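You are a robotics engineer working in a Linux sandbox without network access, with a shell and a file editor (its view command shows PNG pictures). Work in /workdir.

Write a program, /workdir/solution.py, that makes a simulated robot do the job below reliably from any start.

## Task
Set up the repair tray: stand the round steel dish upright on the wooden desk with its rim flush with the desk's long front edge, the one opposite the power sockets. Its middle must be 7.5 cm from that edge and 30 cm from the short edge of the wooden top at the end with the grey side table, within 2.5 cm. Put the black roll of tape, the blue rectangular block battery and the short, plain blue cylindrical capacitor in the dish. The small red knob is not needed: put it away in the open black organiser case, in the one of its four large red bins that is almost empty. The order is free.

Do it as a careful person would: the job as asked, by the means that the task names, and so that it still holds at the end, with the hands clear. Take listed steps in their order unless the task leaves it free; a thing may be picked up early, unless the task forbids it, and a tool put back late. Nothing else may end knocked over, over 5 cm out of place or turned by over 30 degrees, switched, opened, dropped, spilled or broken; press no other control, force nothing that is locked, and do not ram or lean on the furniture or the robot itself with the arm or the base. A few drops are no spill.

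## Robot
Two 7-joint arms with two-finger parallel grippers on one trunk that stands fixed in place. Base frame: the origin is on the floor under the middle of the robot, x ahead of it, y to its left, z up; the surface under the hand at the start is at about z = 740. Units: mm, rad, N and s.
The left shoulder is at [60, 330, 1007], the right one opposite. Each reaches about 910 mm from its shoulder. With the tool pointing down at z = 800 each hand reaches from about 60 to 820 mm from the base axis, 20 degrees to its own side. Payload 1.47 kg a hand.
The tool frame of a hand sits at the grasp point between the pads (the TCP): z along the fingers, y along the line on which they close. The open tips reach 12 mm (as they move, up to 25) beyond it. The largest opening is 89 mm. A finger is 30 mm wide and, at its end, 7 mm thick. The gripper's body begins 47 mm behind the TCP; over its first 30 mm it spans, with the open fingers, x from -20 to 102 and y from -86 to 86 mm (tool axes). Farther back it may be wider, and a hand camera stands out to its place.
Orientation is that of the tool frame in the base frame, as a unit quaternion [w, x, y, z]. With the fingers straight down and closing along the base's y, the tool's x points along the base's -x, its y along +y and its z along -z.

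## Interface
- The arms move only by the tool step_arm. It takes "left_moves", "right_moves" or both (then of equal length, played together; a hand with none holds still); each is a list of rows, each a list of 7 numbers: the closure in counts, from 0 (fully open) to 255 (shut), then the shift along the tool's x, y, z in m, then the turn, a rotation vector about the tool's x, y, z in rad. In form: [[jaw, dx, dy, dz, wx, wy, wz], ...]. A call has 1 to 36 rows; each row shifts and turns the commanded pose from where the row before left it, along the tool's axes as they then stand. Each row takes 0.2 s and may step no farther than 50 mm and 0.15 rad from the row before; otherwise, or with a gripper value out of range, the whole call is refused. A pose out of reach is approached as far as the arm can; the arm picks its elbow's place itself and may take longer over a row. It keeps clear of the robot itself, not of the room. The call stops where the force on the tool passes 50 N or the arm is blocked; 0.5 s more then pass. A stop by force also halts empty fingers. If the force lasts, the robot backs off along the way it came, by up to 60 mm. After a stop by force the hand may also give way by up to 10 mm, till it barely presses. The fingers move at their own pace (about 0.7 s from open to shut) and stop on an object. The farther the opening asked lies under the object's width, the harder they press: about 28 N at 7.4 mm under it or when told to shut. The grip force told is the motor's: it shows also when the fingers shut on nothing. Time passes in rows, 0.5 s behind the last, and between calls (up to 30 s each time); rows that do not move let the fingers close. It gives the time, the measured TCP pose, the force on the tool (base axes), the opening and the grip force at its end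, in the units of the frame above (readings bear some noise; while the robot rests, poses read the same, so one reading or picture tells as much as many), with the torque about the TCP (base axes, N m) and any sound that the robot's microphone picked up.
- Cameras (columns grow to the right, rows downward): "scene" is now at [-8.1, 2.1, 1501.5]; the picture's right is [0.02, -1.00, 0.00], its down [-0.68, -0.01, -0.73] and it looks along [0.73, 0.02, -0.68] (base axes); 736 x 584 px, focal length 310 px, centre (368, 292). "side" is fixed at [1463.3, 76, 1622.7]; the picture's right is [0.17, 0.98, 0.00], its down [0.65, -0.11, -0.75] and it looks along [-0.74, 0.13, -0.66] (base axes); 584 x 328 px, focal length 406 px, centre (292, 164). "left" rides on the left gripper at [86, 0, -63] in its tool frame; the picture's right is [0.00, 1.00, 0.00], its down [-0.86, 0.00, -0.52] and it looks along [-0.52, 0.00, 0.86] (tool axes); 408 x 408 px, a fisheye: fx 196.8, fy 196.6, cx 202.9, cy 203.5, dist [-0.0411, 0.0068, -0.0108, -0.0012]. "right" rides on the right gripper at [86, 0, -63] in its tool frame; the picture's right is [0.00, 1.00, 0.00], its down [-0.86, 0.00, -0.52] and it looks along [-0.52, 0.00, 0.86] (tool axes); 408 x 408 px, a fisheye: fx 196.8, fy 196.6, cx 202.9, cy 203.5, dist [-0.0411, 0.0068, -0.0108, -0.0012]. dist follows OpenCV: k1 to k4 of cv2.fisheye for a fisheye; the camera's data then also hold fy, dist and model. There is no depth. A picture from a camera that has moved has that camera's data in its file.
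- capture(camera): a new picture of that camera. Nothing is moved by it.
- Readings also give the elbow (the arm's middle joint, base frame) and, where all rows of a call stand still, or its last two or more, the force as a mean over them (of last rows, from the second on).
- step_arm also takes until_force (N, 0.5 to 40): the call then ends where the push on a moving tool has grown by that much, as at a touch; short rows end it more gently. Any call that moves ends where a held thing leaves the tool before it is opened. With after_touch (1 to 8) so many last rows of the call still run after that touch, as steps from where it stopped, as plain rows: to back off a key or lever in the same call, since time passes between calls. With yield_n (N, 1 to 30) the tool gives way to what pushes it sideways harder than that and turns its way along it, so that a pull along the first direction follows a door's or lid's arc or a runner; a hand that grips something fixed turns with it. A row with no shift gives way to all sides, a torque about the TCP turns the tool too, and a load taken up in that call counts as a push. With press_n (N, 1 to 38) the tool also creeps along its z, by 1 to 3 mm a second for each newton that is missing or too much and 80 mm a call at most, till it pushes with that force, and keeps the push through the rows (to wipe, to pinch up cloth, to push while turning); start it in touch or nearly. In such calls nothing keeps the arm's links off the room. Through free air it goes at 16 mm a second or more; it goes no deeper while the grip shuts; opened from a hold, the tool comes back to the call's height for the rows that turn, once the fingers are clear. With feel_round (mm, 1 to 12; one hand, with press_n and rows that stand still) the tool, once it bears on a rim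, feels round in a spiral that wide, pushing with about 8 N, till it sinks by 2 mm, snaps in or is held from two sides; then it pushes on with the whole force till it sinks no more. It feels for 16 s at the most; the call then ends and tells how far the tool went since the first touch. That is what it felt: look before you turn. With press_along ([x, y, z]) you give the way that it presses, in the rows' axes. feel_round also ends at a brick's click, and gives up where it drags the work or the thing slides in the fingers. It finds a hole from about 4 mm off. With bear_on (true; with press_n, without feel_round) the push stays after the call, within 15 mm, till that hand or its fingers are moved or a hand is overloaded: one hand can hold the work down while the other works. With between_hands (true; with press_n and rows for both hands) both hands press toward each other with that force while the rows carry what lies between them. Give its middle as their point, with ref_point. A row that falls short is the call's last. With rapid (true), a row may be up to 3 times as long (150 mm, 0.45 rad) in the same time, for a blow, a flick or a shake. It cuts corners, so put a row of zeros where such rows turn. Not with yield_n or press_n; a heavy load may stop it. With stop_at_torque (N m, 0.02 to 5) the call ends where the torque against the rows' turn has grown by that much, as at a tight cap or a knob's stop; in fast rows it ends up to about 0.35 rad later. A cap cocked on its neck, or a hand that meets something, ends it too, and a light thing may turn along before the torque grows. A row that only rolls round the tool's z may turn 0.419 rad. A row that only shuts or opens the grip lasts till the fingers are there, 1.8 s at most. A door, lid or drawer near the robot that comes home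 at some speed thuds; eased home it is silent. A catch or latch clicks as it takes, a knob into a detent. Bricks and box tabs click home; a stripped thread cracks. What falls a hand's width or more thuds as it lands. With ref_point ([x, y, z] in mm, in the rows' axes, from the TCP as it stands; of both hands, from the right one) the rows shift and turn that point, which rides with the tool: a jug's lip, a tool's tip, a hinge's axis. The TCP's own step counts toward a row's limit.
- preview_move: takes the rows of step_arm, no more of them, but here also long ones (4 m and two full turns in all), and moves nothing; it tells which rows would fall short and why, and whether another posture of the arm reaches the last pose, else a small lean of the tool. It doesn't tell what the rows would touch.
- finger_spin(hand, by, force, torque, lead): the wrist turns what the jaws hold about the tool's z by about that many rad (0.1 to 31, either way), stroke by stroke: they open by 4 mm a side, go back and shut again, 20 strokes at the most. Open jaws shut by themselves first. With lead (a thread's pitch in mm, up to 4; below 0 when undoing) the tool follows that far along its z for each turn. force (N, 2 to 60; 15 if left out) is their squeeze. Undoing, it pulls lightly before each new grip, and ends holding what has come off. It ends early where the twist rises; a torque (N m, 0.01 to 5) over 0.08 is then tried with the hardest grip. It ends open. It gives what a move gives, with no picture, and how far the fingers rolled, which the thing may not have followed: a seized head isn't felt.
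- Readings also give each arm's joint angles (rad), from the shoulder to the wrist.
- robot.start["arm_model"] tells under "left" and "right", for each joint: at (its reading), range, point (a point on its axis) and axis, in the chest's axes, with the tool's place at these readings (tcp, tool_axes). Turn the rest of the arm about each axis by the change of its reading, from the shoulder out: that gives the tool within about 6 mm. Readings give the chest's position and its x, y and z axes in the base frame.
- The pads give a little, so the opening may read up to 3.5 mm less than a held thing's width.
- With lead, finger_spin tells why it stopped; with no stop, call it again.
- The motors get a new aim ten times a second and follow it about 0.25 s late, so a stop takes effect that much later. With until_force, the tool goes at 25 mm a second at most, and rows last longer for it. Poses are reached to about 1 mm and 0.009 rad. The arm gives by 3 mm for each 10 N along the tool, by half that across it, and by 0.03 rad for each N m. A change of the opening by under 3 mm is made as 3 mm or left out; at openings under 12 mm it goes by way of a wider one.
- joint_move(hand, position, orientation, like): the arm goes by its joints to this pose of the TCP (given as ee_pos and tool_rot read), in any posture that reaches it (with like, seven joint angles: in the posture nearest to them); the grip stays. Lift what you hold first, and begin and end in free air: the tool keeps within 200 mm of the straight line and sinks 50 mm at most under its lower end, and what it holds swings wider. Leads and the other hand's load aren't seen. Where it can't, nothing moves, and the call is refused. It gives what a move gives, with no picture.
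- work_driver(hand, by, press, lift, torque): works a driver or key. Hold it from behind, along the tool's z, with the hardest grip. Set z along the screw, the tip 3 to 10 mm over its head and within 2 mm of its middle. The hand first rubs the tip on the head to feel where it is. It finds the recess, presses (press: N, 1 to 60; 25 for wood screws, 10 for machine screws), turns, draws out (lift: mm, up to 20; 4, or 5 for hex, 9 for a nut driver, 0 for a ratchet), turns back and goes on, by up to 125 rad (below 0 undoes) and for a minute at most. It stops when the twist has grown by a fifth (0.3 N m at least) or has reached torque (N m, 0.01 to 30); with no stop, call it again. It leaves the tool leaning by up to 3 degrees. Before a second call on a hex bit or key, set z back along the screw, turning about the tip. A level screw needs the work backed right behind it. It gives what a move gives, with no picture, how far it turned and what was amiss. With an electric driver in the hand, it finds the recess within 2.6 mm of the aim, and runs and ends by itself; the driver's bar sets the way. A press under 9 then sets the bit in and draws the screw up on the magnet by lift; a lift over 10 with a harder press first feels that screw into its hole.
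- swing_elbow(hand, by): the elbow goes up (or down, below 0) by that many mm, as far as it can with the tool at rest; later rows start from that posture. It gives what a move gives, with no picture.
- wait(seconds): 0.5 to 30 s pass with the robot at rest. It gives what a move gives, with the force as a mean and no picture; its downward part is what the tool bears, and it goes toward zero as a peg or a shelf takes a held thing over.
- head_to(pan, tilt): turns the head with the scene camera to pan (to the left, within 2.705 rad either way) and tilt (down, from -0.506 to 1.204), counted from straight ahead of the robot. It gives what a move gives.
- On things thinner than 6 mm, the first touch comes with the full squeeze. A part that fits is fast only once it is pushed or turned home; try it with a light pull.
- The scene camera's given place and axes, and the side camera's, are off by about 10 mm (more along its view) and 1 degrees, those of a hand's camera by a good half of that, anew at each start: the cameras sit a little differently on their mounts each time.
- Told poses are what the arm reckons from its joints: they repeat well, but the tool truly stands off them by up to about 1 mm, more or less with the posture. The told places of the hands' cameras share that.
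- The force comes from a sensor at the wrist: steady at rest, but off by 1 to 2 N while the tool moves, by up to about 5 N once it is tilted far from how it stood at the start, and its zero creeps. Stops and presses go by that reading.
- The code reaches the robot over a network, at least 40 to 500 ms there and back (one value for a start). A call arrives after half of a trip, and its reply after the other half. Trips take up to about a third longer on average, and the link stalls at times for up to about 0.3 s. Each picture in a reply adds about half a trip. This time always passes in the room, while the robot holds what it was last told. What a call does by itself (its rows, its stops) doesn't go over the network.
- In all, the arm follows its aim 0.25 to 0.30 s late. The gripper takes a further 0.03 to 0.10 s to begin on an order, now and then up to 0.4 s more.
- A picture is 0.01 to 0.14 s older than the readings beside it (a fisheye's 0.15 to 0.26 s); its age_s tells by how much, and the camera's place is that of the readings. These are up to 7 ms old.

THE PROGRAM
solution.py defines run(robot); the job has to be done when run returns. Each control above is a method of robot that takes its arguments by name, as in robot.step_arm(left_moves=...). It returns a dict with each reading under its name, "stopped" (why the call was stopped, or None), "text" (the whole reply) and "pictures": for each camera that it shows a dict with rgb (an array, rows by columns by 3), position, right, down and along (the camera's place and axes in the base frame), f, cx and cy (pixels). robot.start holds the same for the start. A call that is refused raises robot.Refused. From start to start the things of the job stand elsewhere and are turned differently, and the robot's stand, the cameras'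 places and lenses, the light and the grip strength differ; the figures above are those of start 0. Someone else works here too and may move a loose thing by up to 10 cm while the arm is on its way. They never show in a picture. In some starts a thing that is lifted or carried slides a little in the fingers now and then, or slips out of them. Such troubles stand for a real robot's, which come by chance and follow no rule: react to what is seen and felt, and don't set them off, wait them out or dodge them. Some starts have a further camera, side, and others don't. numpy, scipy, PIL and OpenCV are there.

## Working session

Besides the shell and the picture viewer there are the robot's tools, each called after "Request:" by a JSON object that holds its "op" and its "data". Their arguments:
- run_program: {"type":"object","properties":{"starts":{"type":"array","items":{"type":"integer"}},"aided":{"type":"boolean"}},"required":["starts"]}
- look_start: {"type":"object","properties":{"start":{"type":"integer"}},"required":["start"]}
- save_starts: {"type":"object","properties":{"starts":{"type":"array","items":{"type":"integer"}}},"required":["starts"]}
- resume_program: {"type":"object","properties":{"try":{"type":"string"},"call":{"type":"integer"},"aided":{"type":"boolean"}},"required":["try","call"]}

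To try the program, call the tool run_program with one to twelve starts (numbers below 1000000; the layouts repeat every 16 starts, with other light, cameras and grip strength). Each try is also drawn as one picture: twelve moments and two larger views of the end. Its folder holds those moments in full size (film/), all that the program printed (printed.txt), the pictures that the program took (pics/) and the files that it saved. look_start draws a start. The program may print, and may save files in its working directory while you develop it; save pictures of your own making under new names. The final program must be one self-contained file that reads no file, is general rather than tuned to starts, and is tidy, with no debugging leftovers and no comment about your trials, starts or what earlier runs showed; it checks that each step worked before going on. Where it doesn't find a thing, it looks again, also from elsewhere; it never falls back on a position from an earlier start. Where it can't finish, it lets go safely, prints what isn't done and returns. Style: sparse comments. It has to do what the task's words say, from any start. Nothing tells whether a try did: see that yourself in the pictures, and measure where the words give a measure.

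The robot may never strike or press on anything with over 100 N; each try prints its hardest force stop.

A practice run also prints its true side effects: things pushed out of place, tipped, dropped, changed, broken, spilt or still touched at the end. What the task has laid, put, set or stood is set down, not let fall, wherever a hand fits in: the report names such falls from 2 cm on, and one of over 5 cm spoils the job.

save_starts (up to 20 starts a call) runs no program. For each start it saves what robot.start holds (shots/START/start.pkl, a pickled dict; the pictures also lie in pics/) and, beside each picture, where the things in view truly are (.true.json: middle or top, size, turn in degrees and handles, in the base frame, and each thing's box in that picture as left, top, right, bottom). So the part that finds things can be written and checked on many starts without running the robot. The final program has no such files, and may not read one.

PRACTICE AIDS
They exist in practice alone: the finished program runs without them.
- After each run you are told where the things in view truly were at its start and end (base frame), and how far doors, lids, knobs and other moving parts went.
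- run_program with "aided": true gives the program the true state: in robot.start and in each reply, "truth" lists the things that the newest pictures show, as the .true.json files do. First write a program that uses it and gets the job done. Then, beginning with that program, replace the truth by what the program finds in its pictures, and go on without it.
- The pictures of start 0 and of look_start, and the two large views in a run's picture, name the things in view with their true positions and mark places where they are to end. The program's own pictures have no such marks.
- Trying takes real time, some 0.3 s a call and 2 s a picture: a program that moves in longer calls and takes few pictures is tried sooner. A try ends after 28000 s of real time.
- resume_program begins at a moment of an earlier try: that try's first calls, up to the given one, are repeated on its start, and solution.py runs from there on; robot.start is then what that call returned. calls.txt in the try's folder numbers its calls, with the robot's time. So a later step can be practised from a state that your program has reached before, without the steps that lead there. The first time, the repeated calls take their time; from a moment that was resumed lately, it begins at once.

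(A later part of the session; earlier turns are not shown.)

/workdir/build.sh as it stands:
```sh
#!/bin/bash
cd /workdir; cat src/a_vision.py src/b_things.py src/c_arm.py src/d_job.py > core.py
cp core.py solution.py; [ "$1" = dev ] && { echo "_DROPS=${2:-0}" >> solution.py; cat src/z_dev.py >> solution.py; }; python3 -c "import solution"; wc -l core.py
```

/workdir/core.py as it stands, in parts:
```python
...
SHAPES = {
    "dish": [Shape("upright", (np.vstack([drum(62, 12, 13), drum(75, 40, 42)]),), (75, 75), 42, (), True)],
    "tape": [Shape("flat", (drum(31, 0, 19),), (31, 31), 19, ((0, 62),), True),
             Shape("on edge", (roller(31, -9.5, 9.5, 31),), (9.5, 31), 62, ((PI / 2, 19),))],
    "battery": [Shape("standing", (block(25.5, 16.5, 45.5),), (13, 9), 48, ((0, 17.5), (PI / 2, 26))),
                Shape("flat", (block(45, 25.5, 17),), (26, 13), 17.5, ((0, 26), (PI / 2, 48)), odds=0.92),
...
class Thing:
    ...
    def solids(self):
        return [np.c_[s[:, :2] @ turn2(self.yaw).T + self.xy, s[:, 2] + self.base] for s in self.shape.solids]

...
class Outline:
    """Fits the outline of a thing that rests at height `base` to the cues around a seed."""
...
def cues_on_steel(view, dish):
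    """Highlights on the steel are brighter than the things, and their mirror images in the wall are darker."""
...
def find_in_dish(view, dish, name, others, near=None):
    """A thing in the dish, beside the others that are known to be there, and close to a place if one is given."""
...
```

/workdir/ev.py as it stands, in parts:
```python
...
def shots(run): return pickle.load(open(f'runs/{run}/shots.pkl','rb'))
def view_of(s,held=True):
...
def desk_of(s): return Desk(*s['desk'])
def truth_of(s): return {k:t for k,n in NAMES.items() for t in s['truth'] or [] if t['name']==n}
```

```bash
cd /workdir; cat src/d_job.py
```

```text
# ---------------------------------------------------------------- the job

GOAL = np.array([75.0, 300.0])
CONTENTS = ("tape", "capacitor", "battery")
WORK_AREA = np.array([[-60.0, -60.0], [440.0, 680.0]])
CASE_AREA = np.array([[150.0, -480.0], [750.0, 0.0]])
LOOKOUTS = ((250, 170, 290), (170, 60, 210), (170, 330, 210), (400, 120, 210), (170, 560, 210), (400, 400, 230))
WALL_SLOPE = 0.29
CROSSING = 115.0


@dataclass
class Grasp:
    arm: Arm
    thing: Thing
    yaw: float
    width: float
    opening: float
    rise: float
    room: float

    def pose_over(self, xy, bottom, yaw):
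        """The hand's pose when the thing's bottom is at this height."""
        return pose(xy, bottom + self.rise + tip_length(self.width), yaw)

    def thing_at(self, p):
        """The thing as it is held with the hand at this pose."""
        bottom = p[2] - self.rise - tip_length(self.width)
        return replace(self.thing, xy=p[:2], yaw=self.thing.yaw + p[3] - self.yaw, base=bottom)

    def boxes(self, bottom):
        """The room for the thing and for the hand that lets go of it."""
        shape = self.thing.shape
        half = shape.half if abs(np.cos(self.yaw - self.thing.yaw)) > 0.7 else shape.half[::-1]
        body = [0, 0, 0, 0, half[0], bottom] if shape.round else [0, 0, *half, 0, bottom]
        return np.vstack([body, hand_boxes(self.width, self.width + 8, bottom + self.rise)])


class Job:
    def __init__(self, robot):
        readings = dict(robot.start)
        self.first_pictures = robot.start["pictures"]
        self.left, self.right = Arm(robot, readings, "left"), Arm(robot, readings, "right")
        self.arm = None
        self.desk = None
        self.bin = None
        self.things = {}
        self.clutter = np.zeros((0, 3))
        self.held = None
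        self.lost_at = {}
        self.knob_stowed = False
        self.failures = Counter()

    # ------------------------------------------------------------ getting about

    def park(self, arm):
        xy = arm.shoulder[:2] + [290, arm.side * 220]
        arm.travel(pose(xy, 1000, arm.bearing(xy) - arm.side * 0.6), 900)

    def use(self, arm):
        """One arm works at a time; the other waits at its side."""
        if self.arm is not arm:
            self.park(self.right if arm is self.left else self.left)
            self.arm = arm
        return arm

    def camera_pose(self, xy, height, yaw):
        return pose(xy - CAMERA_OUT * heading(yaw), self.desk.z + height - CAMERA_BACK, yaw)

    def look_from(self, xy, height, yaws=(0, 0.8, -0.8, 1.6, -1.6), arms=None):
        """A view with a hand's camera over this spot, by the arm in use if it reaches."""
        for arm in arms or sorted((self.left, self.right), key=lambda a: a is not self.arm):
            for yaw in yaws:
                goal = self.camera_pose(xy, height, self.desk.angle + yaw)
                if arm.spare_reach(goal) > 0:
                    self.use(arm).set_opening(FULL_OPENING)
                    arm.travel(goal, self.desk.z + CROSSING)
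                    return arm.look()
        return None

    # ------------------------------------------------------------ getting to know the place

    def get_bearings(self):
        views = [View(picture) for picture in self.first_pictures.values()]
        self.desk = find_desk(views, 740.0, 2) or self.search_desk()
        views = self.calibration_views(self.left, 100)
        self.feel_desk(views)
        views = self.calibrate_camera(self.left, views, 100)
        views += self.calibrate_camera(self.right, self.calibration_views(self.right, 0), 0)
        desk = find_desk(views, self.desk.z, 2)
        if desk is None or np.linalg.norm(desk.corner - self.desk.corner) > 80:
            raise Trouble("the desk's edges are not clear")
        self.desk = desk

    def search_desk(self):
        for arm in (self.left, self.right):
            self.park(arm)
        views = []
        for pan in (0.0, 0.5, -0.5):
            self.left.call("head_to", pan=pan, tilt=0.95)
            views.append(View(self.left.call("capture", camera="scene")["pictures"]["scene"]))
        desk = find_desk(views, 740.0, 2)
        if desk is None:
            raise Trouble("the desk was not found")
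        return desk

    def calibration_views(self, arm, along, height=200):
        stations = ((130, 70, -PI / 2), (260, 70, 0), (220, 230, 0), (130, 270, PI / 2))
        views = [self.look_from(self.desk.place((u, v + along)), height, [yaw], [arm])
                 for u, v, yaw in stations[::-arm.side]]
        return [view for view in views if view]

    def calibrate_camera(self, arm, views, along):
        for _ in range(2):
            fix = calibrate(views, *self.bounds(WORK_AREA), self.desk.z)
            if fix is not None:
                arm.fix = fix
                return views
            views = views + self.calibration_views(arm, along + 30, 175)
        raise Trouble(f"the {arm.name} camera could not be calibrated")

    def feel_desk(self, views):
        """Takes the desk's height from a light touch on bare wood."""
        places = self.desk.place(grid((0, 0), (330, 700), 4))
        votes = [(view.sample(view.wood, p) > 0.5, view.sees(p)) for p in [at_height(places, self.desk.z)] for view in views]
        wood, seen = np.sum(votes, 0)
        room = ndimage.distance_transform_edt(np.pad((wood == seen) & (seen > 0), 1))[1:-1, 1:-1] * 4
        arm, xy = self.arm, places.reshape(-1, 2)[np.argmax(np.minimum(room, 70) - np.linalg.norm(places - self.arm.here()[:2], axis=2) / 50)]
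        arm.set_opening(16)
        level = self.desk.z + tip_length(16)
        above, below = (pose(xy, level + dz, arm.bearing(xy)) for dz in (40, -30))
        arm.travel(above, self.desk.z + CROSSING)
        if not arm.try_move(below, step=3, guard=3):
            raise Trouble("the desk's top was not felt")
        self.desk.z = arm.here()[2] - tip_length(arm.opening)

    def bounds(self, area):
        """The base-frame box around an area of the desk's frame."""
        corners = self.desk.place([[u, v] for u in area[:, 0] for v in area[:, 1]])
        return corners.min(0), corners.max(0)

    def detect(self, view, around=None):
        """What the view shows on the desk, other than what has been put away."""
        low, high = self.bounds(WORK_AREA) if around is None else (around - 170, around + 170)
        found = find_on_desk(view, self.desk, low, high, self.things.get("dish"))
        return {name: thing for name, thing in found.items() if name in self.wanted() and not self.in_dish(name)}

    def wanted(self):
        return ["dish", *CONTENTS] + ["knob"] * (not self.knob_stowed)

    def in_dish(self, name):
        return name in self.things and self.things[name].base > self.desk.z + DISH_FLOOR / 2

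    def contents(self):
        return [thing for name, thing in self.things.items() if self.in_dish(name)]

    def missing(self):
        """The things that are still worth looking for."""
        return [name for name in self.wanted() if self.failures["find " + name] < 3
                and not (name in self.things and (self.things[name].quality > 0.7 or self.in_dish(name)))]

    def keep_best(self, things):
        for thing in things:
            if thing and (thing.name not in self.things or thing.quality > self.things[thing.name].quality):
                self.things[thing.name] = thing

    def survey(self):
        """Finds all things anew; for missing ones it looks from further places, and at last in the dish."""
        expected, old_dish, overview = self.contents(), self.things.get("dish"), None
        self.things = {}
        for u, v, height in LOOKOUTS:
            view = self.look_from(self.desk.place((u, v)), height)
            if view is None:
                continue
            overview = overview or view
            self.keep_best(self.detect(view).values())
            if expected and "dish" in self.things:
                self.check_contents(expected, old_dish)
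                expected = []
            if not self.missing():
                break
        for view in self.views_into_dish() if self.missing() and "dish" in self.things else ():
            for name in self.missing():
                self.keep_best([find_in_dish(view, self.things["dish"], name, self.contents())])
            if not self.missing():
                break
        self.failures.update("find " + name for name in self.wanted() if name not in self.things)
        if overview:
            self.note_clutter(overview)

    def views_into_dish(self):
        for height, shift in ((200, (20, 0)), (180, (35, 40)), (180, (35, -40))):
            view = self.look_from(self.desk.place(self.desk.local(self.things["dish"].xy) + shift), height)
            dish = view and find_dish(view, self.desk, self.things["dish"].xy - 130, self.things["dish"].xy + 130)
            if dish:
                self.things["dish"] = replace(dish, quality=1.0)
                yield view

    def check_contents(self, expected, old_dish):
        """Takes over those of the things put into the dish that are seen to be there."""
        for view in self.views_into_dish():
            dish = self.things["dish"]
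            for thing in [replace(thing, xy=thing.xy + dish.xy - old_dish.xy) for thing in expected]:
                seen = None if self.in_dish(thing.name) else find_in_dish(view, dish, thing.name, self.contents(), thing.xy)
                if seen:
                    stands = seen.shape is thing.shape and seen.shape.label == "standing"
                    self.things[thing.name] = thing if stands and np.linalg.norm(seen.xy - thing.xy) < 12 else seen
            if len(self.contents()) == len(expected):
                return

    def note_clutter(self, view):
        """Whatever else lies on the desk, such as test leads, as low obstacles."""
        known = view.outline([solid for thing in self.things.values() for solid in thing.solids()])
        other = view.valid & shrunk(~known, 4) & ((view.wood < 0.4) | (blur(view.light, 5) - view.light > 0.45))
        places = self.desk.place(grid((10, 10), WORK_AREA[1], 3))
        taken = view.sample(other, at_height(places, self.desk.z)) > 0.5
        labels, _ = ndimage.label(ndimage.binary_dilation(taken, iterations=2))
        long = [k + 1 for k, box in enumerate(ndimage.find_objects(labels)) if max(labels[box].shape) > 25]
        self.clutter = at_height(places[taken & np.isin(labels, long)], self.desk.z + 10)

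    def sight(self, name, view):
        """Notes what a close look at a thing shows; returns whether the thing was seen."""
        old = self.things[name]
        found = self.detect(view, old.xy)
        if self.in_dish(name):
            others = [thing for thing in self.contents() if thing is not old]
            found[name] = find_in_dish(view, self.things["dish"], name, others)
        self.things.update({key: thing for key, thing in found.items()
                            if thing and (key == name or (key != "dish" and thing.quality > 0.85))})
        return bool(found.get(name))

    def obstacles(self, *but):
        return np.vstack([self.clutter] + [thing.points() for name, thing in self.things.items() if name not in but])

    # ------------------------------------------------------------ picking and placing

    def plan_grasp(self, arm, thing, keep=None):
        """The grasp with the most room around the fingers; `keep` is a yaw to stay near."""
        obstacles, shape = self.obstacles(thing.name), thing.shape
        rise = max(shape.height - 27, 5.0 if thing.name == "knob" else 2.5)
        bearing, best = arm.bearing(thing.xy), None
        keep = bearing if keep is None else keep
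        for rank, (turn, width) in enumerate(shape.grips):
            yaws = keep + np.arange(-15, 16) * PI / 18 if shape.round else thing.yaw + turn + np.arange(-3, 4) * PI
            for yaw in yaws[abs(yaws - bearing) < 2.2]:
                for margin in (14, 10, 7):
                    opening = min(width + 2 * margin, FULL_OPENING)
                    room = clearance(hand_boxes(width, opening, thing.base + rise), thing.xy, yaw, obstacles)
                    grasp = Grasp(arm, thing, yaw, width, opening, rise, room)
                    merit = min(room, 12) + 0.5 * margin - 3 * rank - 1.5 * abs(yaw - keep)
                    hover = grasp.pose_over(thing.xy, self.desk.z + 60, yaw)
                    if arm.spare_reach(hover) > 0 and (best is None or merit > best[0]):
                        best = merit, grasp

    def pick(self, arm, name):
        """Closes in on a thing, looking again after each step, and lifts it."""
        self.use(arm)
        grasp = None
        for _ in range(5):
            thing = self.things[name]
            grasp = self.plan_grasp(arm, thing, grasp and grasp.yaw)
            if grasp is None:
                raise Trouble(f"the {name} is out of reach")
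            hover = pose(thing.xy, self.hover_height(thing), grasp.yaw)
            miss = arm.here() - hover
            if np.linalg.norm(miss[:3]) < 10 and abs(miss[3]) < 0.25:
                break
            arm.set_opening(FULL_OPENING)
            arm.travel(hover, hover[2] if np.linalg.norm(miss[:2]) < 30 else self.desk.z + CROSSING)
            if not self.sight(name, self.look()):
                view = self.look_from(thing.xy + 30 * heading(self.desk.angle), 200, arms=[arm])
                if view is None or not self.sight(name, view):
                    raise Trouble(f"the {name} is not where it was")
        else:
            raise Trouble(f"the {name} gives no steady sighting")
        if grasp.room < -self.failures[name]:
            raise Trouble(f"there is no room to grip the {name}")

        arm.set_opening(grasp.opening)
        arm.move(hover, hover, hover)
        arm.move(grasp.pose_over(thing.xy, thing.base, grasp.yaw), step=5, guard=4)
        arm.work_fingers(0)
        if abs(arm.opening + 1 - grasp.width) > 6:
            raise Trouble(f"the fingers missed the {name} (opening {arm.opening} mm)")
        self.held = grasp
        del self.things[name]
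        return grasp

    def hover_height(self, thing):
        obstacles = self.obstacles()
        tops = obstacles[np.linalg.norm(obstacles[:, :2] - thing.xy, axis=1) < 85, 2]
        return max(tops.max(initial=0), self.desk.z + 35) + 37

    def carry(self, *stops):
        """Takes the held thing through (place, yaw) stops, low but clear of all that is on the way."""
        grasp, arm = self.held, self.held.arm
        obstacles, path = self.obstacles(), [arm.here()[[0, 1, 3]]]
        for xy, yaw in stops:
            count = int(max(np.linalg.norm(xy - path[-1][:2]) / 30, abs(yaw - path[-1][2]) / 0.135)) + 1
            path += list(np.linspace(path[-1], [*xy, yaw], count + 1)[1:])
        bottoms = []
        for x, y, _ in path:
            near = np.linalg.norm(obstacles[:, :2] - (x, y), axis=1) < grasp.width / 2 + 55
            u, v = self.desk.local(np.array([x, y]))
            least = BIN_RIM if u > 290 or v < 0 else 12
            bottoms.append(max(obstacles[near, 2].max(initial=0), self.desk.z + least) + 15)
        arm.move(*[grasp.pose_over(p[:2], bottom, p[2]) for p, bottom in zip(path, bottoms)], step=36)
        self.check_held()

    def holding(self):
        return self.held is not None and self.arm.opening > 0.5 * self.held.width

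    def check_held(self):
        if not self.holding():
            raise Trouble(f"the {self.held.thing.name} slipped out")

    def look(self):
        return self.arm.look(self.held and self.held.thing_at(self.arm.here()))

    def set_down(self, xy, bottom, yaw):
        """Lowers the held thing until it rests and lets go. Keeps it and returns False if something is in the way."""
        grasp, arm = self.held, self.arm
        goal = grasp.pose_over(xy, bottom, yaw)
        self.carry((xy, yaw))
        arm.try_move(goal, step=4, guard=2.5)
        self.check_held()
        short = arm.here()[2] - goal[2]
        if short > 13:
            self.clutter = np.vstack([self.clutter, at_height(xy + circle(6, 6), bottom + short)])
            return False
        self.things[grasp.thing.name] = grasp.thing_at(goal)
        self.release()
        return True

    def release(self):
        self.arm.work_fingers(self.arm.opening + 9)
        self.held = None
        self.lift_clear()

    def lift_clear(self):
        here = self.arm.here()
        self.arm.move(backed_off(here, max(0, self.desk.z + CROSSING - here[2])), step=20)

    def plan_in_dish(self, grasp):
        """A place and turn in the dish with room for the fingers that leaves room for what is still to come."""
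        dish, arm, floor = self.things["dish"], grasp.arm, self.desk.z + DISH_FLOOR
        obstacles, boxes = self.obstacles(), grasp.boxes(floor)
        obstacles = obstacles[(obstacles[:, 2] > floor) & (np.linalg.norm(obstacles[:, :2] - dish.xy, axis=1) < 150)]
        spots = dish.xy + np.vstack([circle(r, int(r * 0.8) + 1) for r in (0, 10, 17, 21, 25, 30, 34, 38)])
        free = np.linalg.norm(spots[:, None] - obstacles[:, :2], axis=2).min(1)
        to_come = [name for name in CONTENTS if name != grasp.thing.name and not self.in_dish(name)]
        now, best = arm.here()[3], None
        for xy, own in zip(spots, free):
            if own < min(grasp.thing.shape.half):
                continue
            left_over = np.minimum(free, np.linalg.norm(spots - xy, axis=1) - max(grasp.thing.shape.half)).max()
            for yaw in arm.bearing(xy) + np.arange(-8, 9) * PI / 12:
                room = clearance(boxes, xy, yaw, obstacles)
                merit = (min(room, 6) + 0.25 * left_over if to_come else min(room, 12)) - 0.5 * abs(yaw - now)
                if (best is None or merit > best[0]) and arm.spare_reach(grasp.pose_over(xy, floor + 55, yaw)) > 0:
                    best = merit, room, xy, yaw
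        if best is None or best[1] < -2:
            raise Trouble(f"there is no room in the dish for the {grasp.thing.name}")
        return best[2:]

    def see_dish(self):
        """Looks for the dish from where the hand is, else from higher up; returns how far it has shifted."""
        old = self.things["dish"].xy
        dish = find_dish(self.look(), self.desk, old - 130, old + 130, 0.42)
        if dish is None:
            yaw = self.arm.here()[3]
            self.arm.travel(self.camera_pose(old + 40 * heading(yaw), 230, yaw), self.desk.z + CROSSING)
            dish = find_dish(self.look(), self.desk, old - 130, old + 130, 0.5)
        if dish is None:
            raise Trouble("the dish is not where it was")
        for thing in self.contents():
            thing.xy = thing.xy + dish.xy - old
        self.things["dish"] = dish
        return dish.xy - old

    def put_in_dish(self, arm, name):
        grasp = self.pick(arm, name)
        for _ in range(5):
            xy, yaw = self.plan_in_dish(grasp)
            self.carry((xy, yaw))
            shift = self.see_dish()
            if np.linalg.norm(shift) < 6 and self.set_down(xy + shift, self.desk.z + DISH_FLOOR, yaw):
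                return
        raise Trouble(f"no free place for the {name} was found in the dish")

    def free_spot(self, grasp, near, arms):
        """A bare spot of the desk, away from the dish's goal, that these arms reach."""
        obstacles = self.obstacles()
        spots = self.desk.place(grid((50, 50), (300, 560), 15).reshape(-1, 2))
        room = np.linalg.norm(spots[:, None] - obstacles[:, :2], axis=2).min(1, initial=200)
        room = np.minimum(room, np.linalg.norm(spots - self.desk.place(GOAL), axis=1) - DISH_RADIUS)
        reach = [min(arm.spare_reach(grasp.pose_over(xy, self.desk.z + 60, arm.bearing(xy))) for arm in arms) for xy in spots]
        merit = np.minimum(room, grasp.width / 2 + 45) + np.minimum(reach, 30) - np.linalg.norm(spots - near, axis=1) / 20
        return spots[merit.argmax()]

    def put_on_desk(self, arms):
        arm = self.arm
        for _ in range(2):
            xy = self.free_spot(self.held, arm.here()[:2], arms)
            yaw = arm.bearing(xy) + np.clip(arm.here()[3] - arm.bearing(xy), -1.8, 1.8)
            if self.set_down(xy, self.desk.z, yaw):
                return
        raise Trouble(f"the {self.held.thing.name} meets something above the desk")

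    # ------------------------------------------------------------ the knob

    def locate_bin(self):
        for u, v, yaws in ((340, -130, (2.3, 2.0, 1.6)), (430, -200, (0, 0.5)), (260, -240, (2.3, -2.3, 1.6))):
            view = self.look_from(self.desk.place((u, v)), 260, yaws, [self.right])
            self.bin = view and find_bin(view, self.desk, *CASE_AREA)
            if self.bin:
                return
        raise Trouble("the almost empty bin was not found")

    def knob_spot(self, aside=0.0):
        """In the bin's near half, which the wires of the next bin leave free."""
        middle, angle, _ = self.bin
        return middle + turn2(angle) @ [-10, aside], angle

    def stow_knob(self):
        self.locate_bin()
        self.pick(self.right, "knob")
        xy, yaw = self.knob_spot()
        self.carry((self.desk.place((self.desk.local(xy)[0] - 45, 20)), yaw), (xy, yaw))
        for aside in (0, 0, 12, -12):
            middle = self.desk.local(self.bin[0])
            self.bin = find_bin(self.look(), self.desk, middle - 170, middle + 170)
            if self.bin is None:
                raise Trouble("the bin is not where it was")
            planned, (xy, yaw) = xy, self.knob_spot(aside)
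            if np.linalg.norm(xy - planned) < 30 and self.set_down(xy, self.desk.z + BIN_FLOOR, yaw):
                self.knob_stowed = True
                return
            self.carry((xy, yaw))
        raise Trouble("no free place for the knob was found in the bin")

    # ------------------------------------------------------------ the dish

    def rim_pose(self, centre, angle, turn):
        """The left hand pinching the dish's sloping wall, in the direction `angle` from its middle."""
        out = heading(angle)
        yaw = angle + turn
        yaw -= 2 * PI * np.round((yaw - self.left.bearing(centre)) / (2 * PI))
        return pose(centre + 72.3 * out, self.desk.z + 42.5, yaw, WALL_SLOPE * np.array([-out[1], out[0]]))

    def plan_rim_grip(self, goal, keep=None):
        dish, everything = self.things["dish"], self.obstacles("dish")
        around = self.obstacles("dish", *[thing.name for thing in self.contents()])
        boxes, best = hand_boxes(0, 30, self.desk.z + 14), None
        for angle in np.arange(24) * PI / 12:
            for turn in (-PI / 2, PI / 2):
                start = self.rim_pose(dish.xy, angle, turn)
                room = min(clearance(boxes, dish.xy + 68 * heading(angle), start[3], everything),
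                           clearance(boxes, goal + 68 * heading(angle), start[3], around))
                reach = min(map(self.left.spare_reach, (start, start + np.r_[goal - dish.xy, 0, 0, 0, 0])))
                merit = min(room, 15) + min(reach, 120) / 20 + 4 * ((angle, turn) == keep)
                if reach > 10 and room > -self.failures["dish"] and (best is None or merit > best[0]):
                    best = merit, angle, turn
        if best is None:
            raise Trouble("there is no room to grip the dish")
        return best[1:]

    def in_the_way(self, goal, margin=0.0):
        """The things on the desk that the dish would run into, or come to stand within `margin` of."""
        way, names = np.linspace(self.things["dish"].xy, goal, 20), []
        for name, thing in self.things.items():
            gaps = np.linalg.norm(way[:, None] - thing.points()[:, :2], axis=2).min(1) - DISH_RADIUS
            if name != "dish" and not self.in_dish(name) and (gaps.min() < min(gaps[0] - 1, 8) or gaps[-1] < margin):
                names.append(name)
        return names

    def move_dish(self, goal):
        arm, grip = self.use(self.left), None
        arm.set_opening(30)
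        for _ in range(4):
            grip = self.plan_rim_grip(goal, grip)
            arm.travel(backed_off(self.rim_pose(self.things["dish"].xy, *grip), 55), self.desk.z + CROSSING)
            if np.linalg.norm(self.see_dish()) < 6:
                break
        else:
            raise Trouble("the dish gives no steady sighting")
        if self.in_the_way(goal):
            raise Trouble("something is in the dish's way")
        hold = self.rim_pose(self.things["dish"].xy, *grip)
        rest, lift = hold + np.r_[goal - self.things["dish"].xy, 0, 0, 0, 0], np.array([0, 0, 14, 0, 0, 0])
        arm.move(backed_off(hold, 40))
        arm.move(hold, step=5, guard=3)
        arm.work_fingers(0)
        if not 1.5 < arm.opening < 12:
            raise Trouble("the fingers missed the dish")
        arm.move(hold + lift, step=7)
        arm.move(rest + lift, step=15)
        arm.try_move(rest, step=3, guard=6)
        arm.work_fingers(26)
        self.lift_clear()

    def shift_dish_from(self, xy):
        """Moves the dish away from a place beside it, to see or reach what lies there."""
        dish = self.things["dish"]
        spots = [spot for spot in self.desk.place(grid((80, 190), (200, 500), 15).reshape(-1, 2))
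                 if np.linalg.norm(spot - xy) > DISH_RADIUS + 60 and (spot - dish.xy) @ (xy - dish.xy) < 0
                 and not self.in_the_way(spot, 10)]
        if not spots:
            raise Trouble("there is no room to shift the dish")
        self.move_dish(min(spots, key=lambda spot: np.linalg.norm(spot - dish.xy) - 0.5 * np.linalg.norm(spot - xy)))

    # ------------------------------------------------------------ the whole

    def dish_offset(self):
        return np.linalg.norm(self.things["dish"].xy - self.desk.place(GOAL)) if "dish" in self.things else np.inf

    def undone(self):
        names = [name for name in CONTENTS if not self.in_dish(name)]
        return ["knob"] * (not self.knob_stowed) + ["dish"] * int(self.dish_offset() > 8) + names

    def next_step(self):
        """The most promising step now, as (name, action), or None."""
        steps = [(merit - rank - 2.5 * max(self.failures[name] - 1, 0), name, action)
                 for rank, name in enumerate(self.undone()) if self.failures[name] < 6
                 for merit, action in self.ways_to_do(name)]
        return max(steps, key=lambda step: step[0])[1:] if steps else None

    def beside_dish(self, xy):
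        return "dish" in self.things and np.linalg.norm(xy - self.things["dish"].xy) < DISH_RADIUS + 55

    def ways_to_do(self, name):
        """The actions that bring a thing nearer to its place, each with its merit."""
        if name not in self.things:
            if name in self.lost_at and self.beside_dish(self.lost_at[name]) and self.failures["find " + name] == 1:
                yield 10, partial(self.shift_dish_from, self.lost_at[name])
        elif name == "dish":
            goal = self.desk.place(GOAL)
            if not self.in_the_way(goal):
                yield -30 * bool(self.in_the_way(goal, 30)), partial(self.move_dish, goal)
        elif name == "knob" or "dish" in self.things:
            thing = self.things[name]
            if self.beside_dish(thing.xy) and not self.in_dish(name):
                yield 3 * self.failures[name] - 6, partial(self.shift_dish_from, thing.xy)
            for arm, other in ((self.left, self.right), (self.right, self.left)):
                grasp = self.plan_grasp(arm, thing)
                if grasp is None:
                    continue
                merit = min(grasp.room - 5, 0) + 0.1 * (arm is self.left)
                if name == "knob":
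                    arrives, action = arm is self.right, self.stow_knob
                else:
                    xy = self.things["dish"].xy
                    arrives = arm.spare_reach(grasp.pose_over(xy, self.desk.z + 70, arm.bearing(xy))) > 30
                    action = partial(self.put_in_dish, arm, name)
                yield (merit, action) if arrives else (merit - 20, partial(self.pass_on, arm, other, name))

    def pass_on(self, arm, other, name):
        """Moves a thing to where the other arm can take it."""
        self.pick(arm, name)
        self.put_on_desk([arm, other])

    def let_go(self):
        """Sets down whatever is held and lifts the hand clear."""
        arm = self.arm
        if self.holding():
            attempt(self.put_on_desk, [arm])
        if self.holding():
            arm.try_move(self.held.pose_over(arm.here()[:2], self.desk.z, arm.here()[3]), step=4, guard=3)
        elif self.held:
            self.lost_at[self.held.thing.name] = arm.here()[:2]
        self.held = None
        if arm.jaw == 255:
            arm.work_fingers(arm.opening + 16)
        self.lift_clear()

    def work(self):
        self.get_bearings()
        for _ in range(24):
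            name = "survey"
            try:
                self.survey()
                step = self.next_step()
                if step:
                    name, action = step
                    action()
                elif all(name in self.things for name in self.missing()):
                    return
            except Trouble as trouble:
                print("Trouble:", trouble)
                self.failures[name] += 1
                attempt(self.let_go)


def attempt(action, *arguments):
    try:
        action(*arguments)
    except Trouble as trouble:
        print("Trouble:", trouble)


def run(robot):
    job = Job(robot)
    attempt(job.work)
    if job.arm:
        attempt(job.park, job.arm)
    undone = job.undone()
    print("Not done: " + ", ".join(undone) if undone else f"Done; the dish is {job.dish_offset():.0f} mm from its place.")
```

```bash
cd /workdir; cat ev.py t_all.py crop.py sheet.py chk.py; ls runs
```

```text
import pickle,glob,sys,numpy as np,cv2
from core import *
NAMES={'dish':'steel parts dish','tape':'insulating tape','battery':'block battery','capacitor':'large capacitor','knob':'spare knob'}
def shots(run): return pickle.load(open(f'runs/{run}/shots.pkl','rb'))
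def view_of(s,held=True):
    v=View(s['pic'],s['fix'])
    rd=dict(s['readings']); rd['arm_model']={h:{'point':[[60,330*(1 if h=='left' else -1),0]]} for h in('left','right')}
    arm=Arm(None,rd,s['hand']); arm.fix=s['fix']
    arm.call=lambda c,**k:{'pictures':{s['hand']:s['pic']}}
    h=None
    if s['held'] and held:
        sh=SHAPES[s['held']][0]; p=arm.here()
        t=[t for t in s['truth'] or [] if t['name']==NAMES[s['held']]]
        yaw=p[3] if s['held']=='capacitor' or arm.opening<22 else p[3]+PI/2
        h=Thing(s['held'],sh,p[:2],yaw,p[2]-max(sh.height-27,2.5)-tip_length(arm.opening))
    return arm.look(h)
def desk_of(s): return Desk(*s['desk'])
def truth_of(s): return {k:t for k,n in NAMES.items() for t in s['truth'] or [] if t['name']==n}
from ev import *
from multiprocessing import Pool
def err(t,g):
    d=t.xy-g['centre'][:2]
    if t.name=='capacitor': return max(0,np.linalg.norm(d)-6)
    return np.linalg.norm(d)
def wrong(t,g):
    return g is None or (t.name!='dish' and abs(g['centre'][2]-t.base-t.shape.height/2)>3.5)
def one(run):
    out=[];T={};st=Counter()
    for s in shots(run):
        T.update(truth_of(s))
        if 'dish' in T and T['dish']['centre'][2]>763: continue
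        if not s['fix'].any() or not s['truth'] or s['held'] or 'locate_bin' in s['who'] or 'dish' not in T: continue
        v=view_of(s);d=desk_of(s)
        dish=Thing('dish',SHAPES['dish'][0],np.array(T['dish']['centre'][:2]),0,d.z)
        ind={k for k,t in T.items() if k!='dish' and np.linalg.norm(t['centre'][:2]-dish.xy)<62}
        f=find_on_desk(v,d,d.place(WORK_AREA[0]),d.place(WORK_AREA[1]),dish)
        for k,t in f.items():
            e=err(t,T[k]) if k in T else -1
            st['n']+=1
            if e>6 or wrong(t,T.get(k)): out.append(f"#{s['n']} {k[:4]}({t.shape.label}) q{t.quality:.2f} e{e:.0f} d{np.linalg.norm(v.place[:2]-t.xy):.0f}")
        vv=v.without(dish_space(dish))
        for k,g in truth_of(s).items():
            c=np.array(g['centre'])
            if k not in f and k not in ind and k!='dish' and d.holds(c[:2]) and np.linalg.norm(c[:2]-v.place[:2])<1.1*(v.place[2]-d.z) and vv.sees(np.array([c+[a,b,z] for a in(-25,25) for b in(-25,25) for z in (0,20)])).all():
                out.append(f"#{s['n']} MISS {k[:4]}")
        for k,t in f.items():
            if t.quality<0.7 and k!='dish': out.append(f"#{s['n']} LOW {k[:4]} {t.quality:.2f}")
        if 'inspect_dish' in s['who'] or 'views_into_dish' in s['who']:
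            got=[]
            for k in CONTENTS:
                if k in ind:
                    t=find_in_dish(v,dish,k,got,np.array(T[k]['centre'][:2])); st['in']+=1
                    if t is None: out.append(f"#{s['n']} IN {k} missed"); continue
                    got.append(t)
                    if err(t,T[k])>6 or wrong(t,T[k]): out.append(f"#{s['n']} IN {k[:4]}({t.shape.label}) q{t.quality:.2f} e{err(t,T[k]):.0f}")
            for k in (*CONTENTS,'knob'):
                if k not in ind:
                    t=find_in_dish(v,dish,k,got)
                    if t: out.append(f"#{s['n']} IN FALSE {k} q{t.quality:.2f}")
    return f"{run} {dict(st)} "+'; '.join(out)
if __name__=='__main__':
    runs=sorted(f.split('/')[1] for a in sys.argv[1:] for f in glob.glob(f'runs/{a}*/shots.pkl'))
    for r in Pool(2).imap(one,runs): print(r,flush=True)
from ev import *
ims=[]
for a in sys.argv[1:]:
    run,n=a.split(':'); s={s['n']:s for s in shots(run)}[int(n)]
    im=s['pic']['rgb'][25:215,105:295,::-1].copy()
    im=cv2.resize(im,None,fx=2.4,fy=2.4,interpolation=cv2.INTER_CUBIC); cv2.putText(im,a,(5,20),0,0.6,(0,255,255),2); ims.append(im)
w=min(4,len(ims))
while len(ims)%w: ims.append(ims[0]*0)
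cv2.imwrite('view/sheet.png',np.vstack([np.hstack(ims[i:i+w]) for i in range(0,len(ims),w)]))
import pickle,sys,numpy as np,cv2
run=sys.argv[1]; ns=[int(a) for a in sys.argv[2:]]
S={s['n']:s for s in pickle.load(open(f'runs/{run}/shots.pkl','rb'))}
ims=[]
for n in ns:
    im=cv2.resize(S[n]['pic']['rgb'][...,::-1].copy(),(612,612),interpolation=cv2.INTER_CUBIC)
    cv2.putText(im,str(n),(5,20),0,0.7,(0,255,255),2); ims.append(im)
w=min(3,len(ims))
while len(ims)%w: ims.append(ims[0]*0)
cv2.imwrite('view/sheet.png',np.vstack([np.hstack(ims[i:i+w]) for i in range(0,len(ims),w)]))
import sys,re,glob
for f in sorted(g for a in sys.argv[1:] for g in glob.glob(f'runs/{a}*/log.txt')):
    L=open(f).read().split('\n'); out=[]; last={}; n=0
    for l in L:
        m=re.match(r'\s+#(\d+)',l)
        if m: n=m.group(1)
        if l.startswith('!') and not re.match(r'! (pick|see_dish)',l): out.append(f'#{n} {l[:110]}')
        if 'SOUND' in l: out.append(f'#{n} '+l[l.index('SOUND'):][:80])
        for name,pos in re.findall(r'\[(dish|tape|battery|capacitor|knob) ([-\d,]+ t\d+)\]',l): last[name]=pos
        if l.startswith(('  find_on_desk','  find_in_dish','  see_dish')):
            for t in re.findall(r'([a-z]{4}(?:\([a-z ]+\))?)@([-\d,]+) q([\d.]+) e([\d.]+)(?:/(-?\d+)deg)?',l):
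                if float(t[3])>(7 if t[0]=='capa' else 4.5) or '(' in t[0]: out.append(f'#{n} {t[0]}@{t[1]} q{t[2]} e{t[3]}')
        m=re.search(r'F\[(.*?)\]',l)
        if m and max(abs(float(x)) for x in m.group(1).split(','))>6: out.append(f'#{n} F {m.group(1)}')
        m=re.search(r'pick .* room(-?[\d.]+)',l)
        if m and float(m.group(1))<5: out.append(f'#{n}{l}')
    print(f.split('/')[1],'knob',last.get('knob'),'|','; '.join(out))
002_start0
003_start0
004_start0
004_start10
004_start12
004_start15
004_start2
004_start8
005_start0
006_start0
007_start0
007_start1
007_start2
008_start3
008_start4
008_start5
008_start6
008_start7
008_start8
009_start10
009_start11
009_start12
009_start13
009_start14
009_start15
009_start9
010_start16
010_start17
010_start18
010_start19
```

```bash
cd /workdir; python3 chk.py 010_start19 | tail -70
```

```text
010_start19 knob 732,-309,753 t1 | #72 !!DROP tape 5 7; #73 ! put_in_dish the tape slipped out; #93 batt(flat)@575,136,740 q0.83 e16.1; #102 !!DROP capacitor 5 8; #103 ! put_in_dish the capacitor slipped out; #126 tape@764,569,740 q0.72 e520.3; #126 batt(flat)@574,136,740 q0.85 e16.1; #168 tape@763,568,740 q0.76 e605.1; #168 batt(flat)@574,137,740 q0.85 e15.5; #210 tape@763,569,740 q0.74 e520.4; #210 batt(flat)@574,137,740 q0.86 e15.6; #225 !!DROP battery 5 9; #226 ! put_in_dish the battery slipped out; #231 batt(flat)@523,154,740 q0.98 e3.7; #237 batt(flat)@524,153,740 q0.99 e3.2; #253 batt(flat)@434,236,754 q0.98 e2.2
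```

```bash
cd /workdir; python3 crop.py 010_start19:111 010_start19:129 010_start19:132 010_start19:135; cp view/sheet.png view/a.png; python3 sheet.py 010_start19 126 168 111
```

```text
(no output)
```

View /workdir/view/a.png

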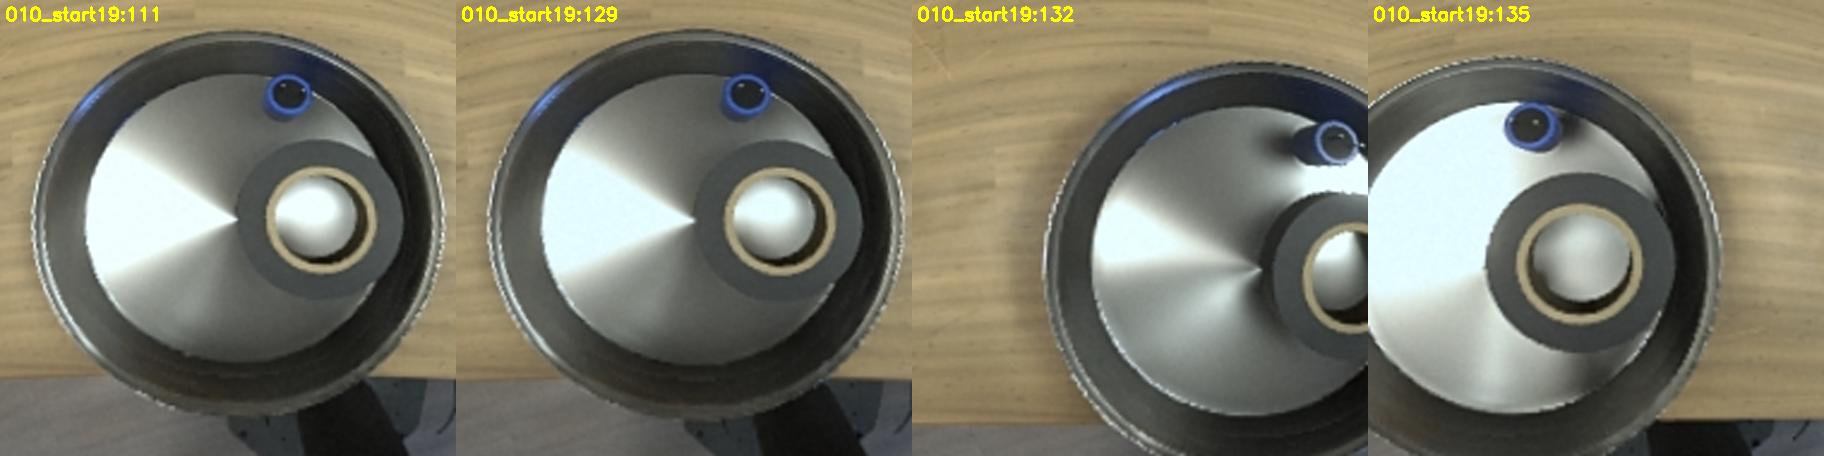

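View /workdir/view/sheet.png

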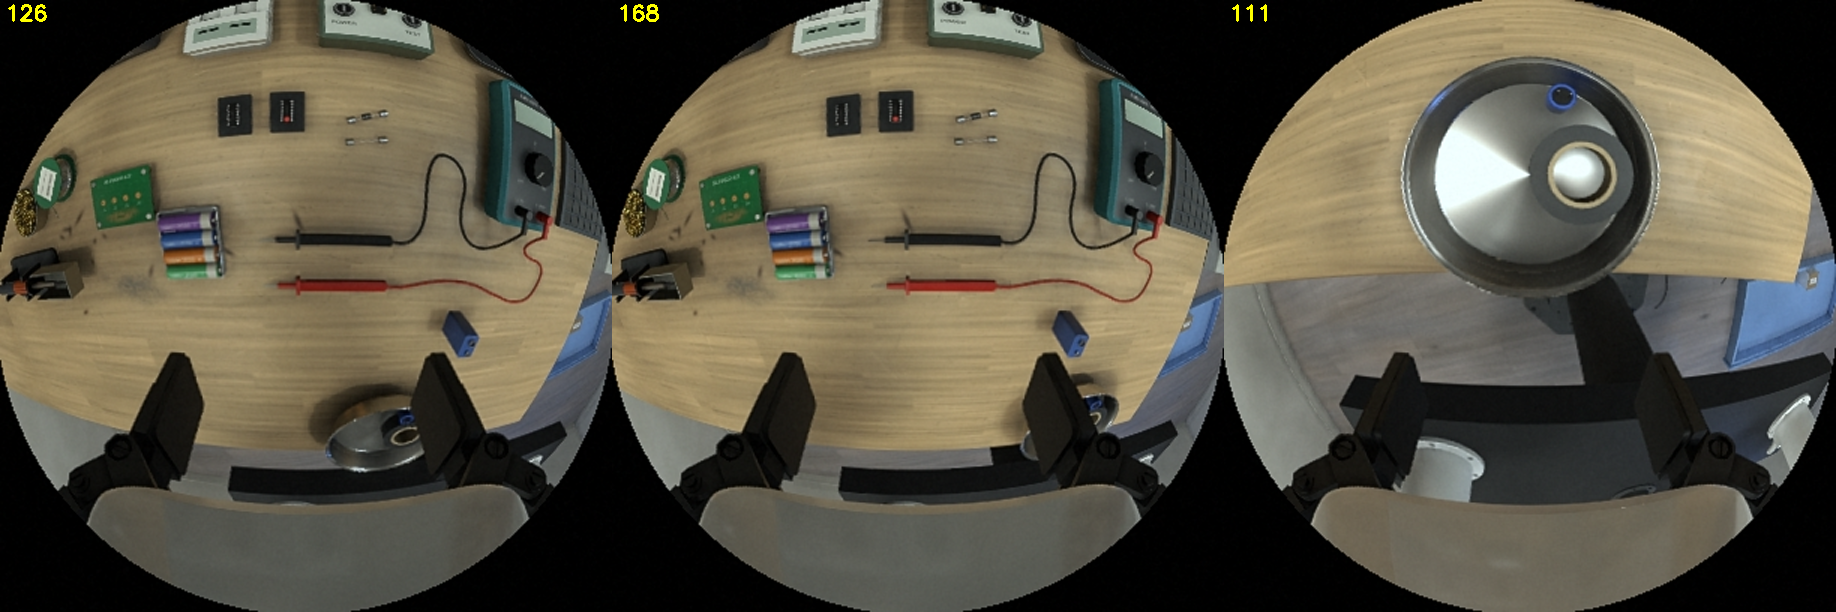

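```bash
cd /workdir; ./build.sh >/dev/null; cat > t_cap.py <<'E'
from ev import *
import core
run=sys.argv[1]; T={}
ims=[]
for s in shots(run):
    T.update(truth_of(s))
    if s['n'] not in map(int,sys.argv[2:]): continue
    v=view_of(s);d=desk_of(s)
    dish=Thing('dish',SHAPES['dish'][0],np.array(T['dish']['centre'][:2]),0,d.z)
    print(s['n'],T['capacitor'], np.linalg.norm(T['capacitor']['centre'][:2]-dish.xy))
    tape=find_in_dish(v,dish,'tape',[])
    c=cues_on_steel(v,dish)['capacitor']
    f=core.Outline.fit
    def g(self,name,shape):
        t=f(self,name,shape); print('   ',name,shape.label,t.xy.round(),round(t.quality,2),round(t.score),np.linalg.norm(np.vstack(t.solids())[:, :2] - dish.xy, axis=1).max().round()); return t
    core.Outline.fit=g
    print(find_in_dish(v,dish,'capacitor',[tape]) is not None)
    core.Outline.fit=f
    row=[v.rgb[...,::-1]]+[np.repeat(np.uint8(255*np.clip(x,0,1))[...,None],3,2) for x in (c.support/2+.5,c.colour,c.foreign)]
    ims.append(np.hstack([cv2.resize(r[25:215,105:315],None,fx=2,fy=2) for r in row]))
cv2.imwrite('view/sheet.png',np.vstack(ims))
E
python3 t_cap.py 010_start19 111 132 135
```

```text
111 {'name': 'large capacitor', 'centre': [475.0, 186.0, 773.0], 'size': [16.0, 38.0, 16.0], 'yaw': -102.0, 'tilt': 90, 'foot_top_z': [754.0, 792.0]} 51.86520991955976
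False
132 {'name': 'large capacitor', 'centre': [475.0, 186.0, 773.0], 'size': [16.0, 38.0, 16.0], 'yaw': -102.0, 'tilt': 90, 'foot_top_z': [754.0, 792.0]} 51.86520991955976
False
135 {'name': 'large capacitor', 'centre': [475.0, 186.0, 773.0], 'size': [16.0, 38.0, 16.0], 'yaw': -102.0, 'tilt': 90, 'foot_top_z': [754.0, 792.0]} 51.86520991955976
False
```

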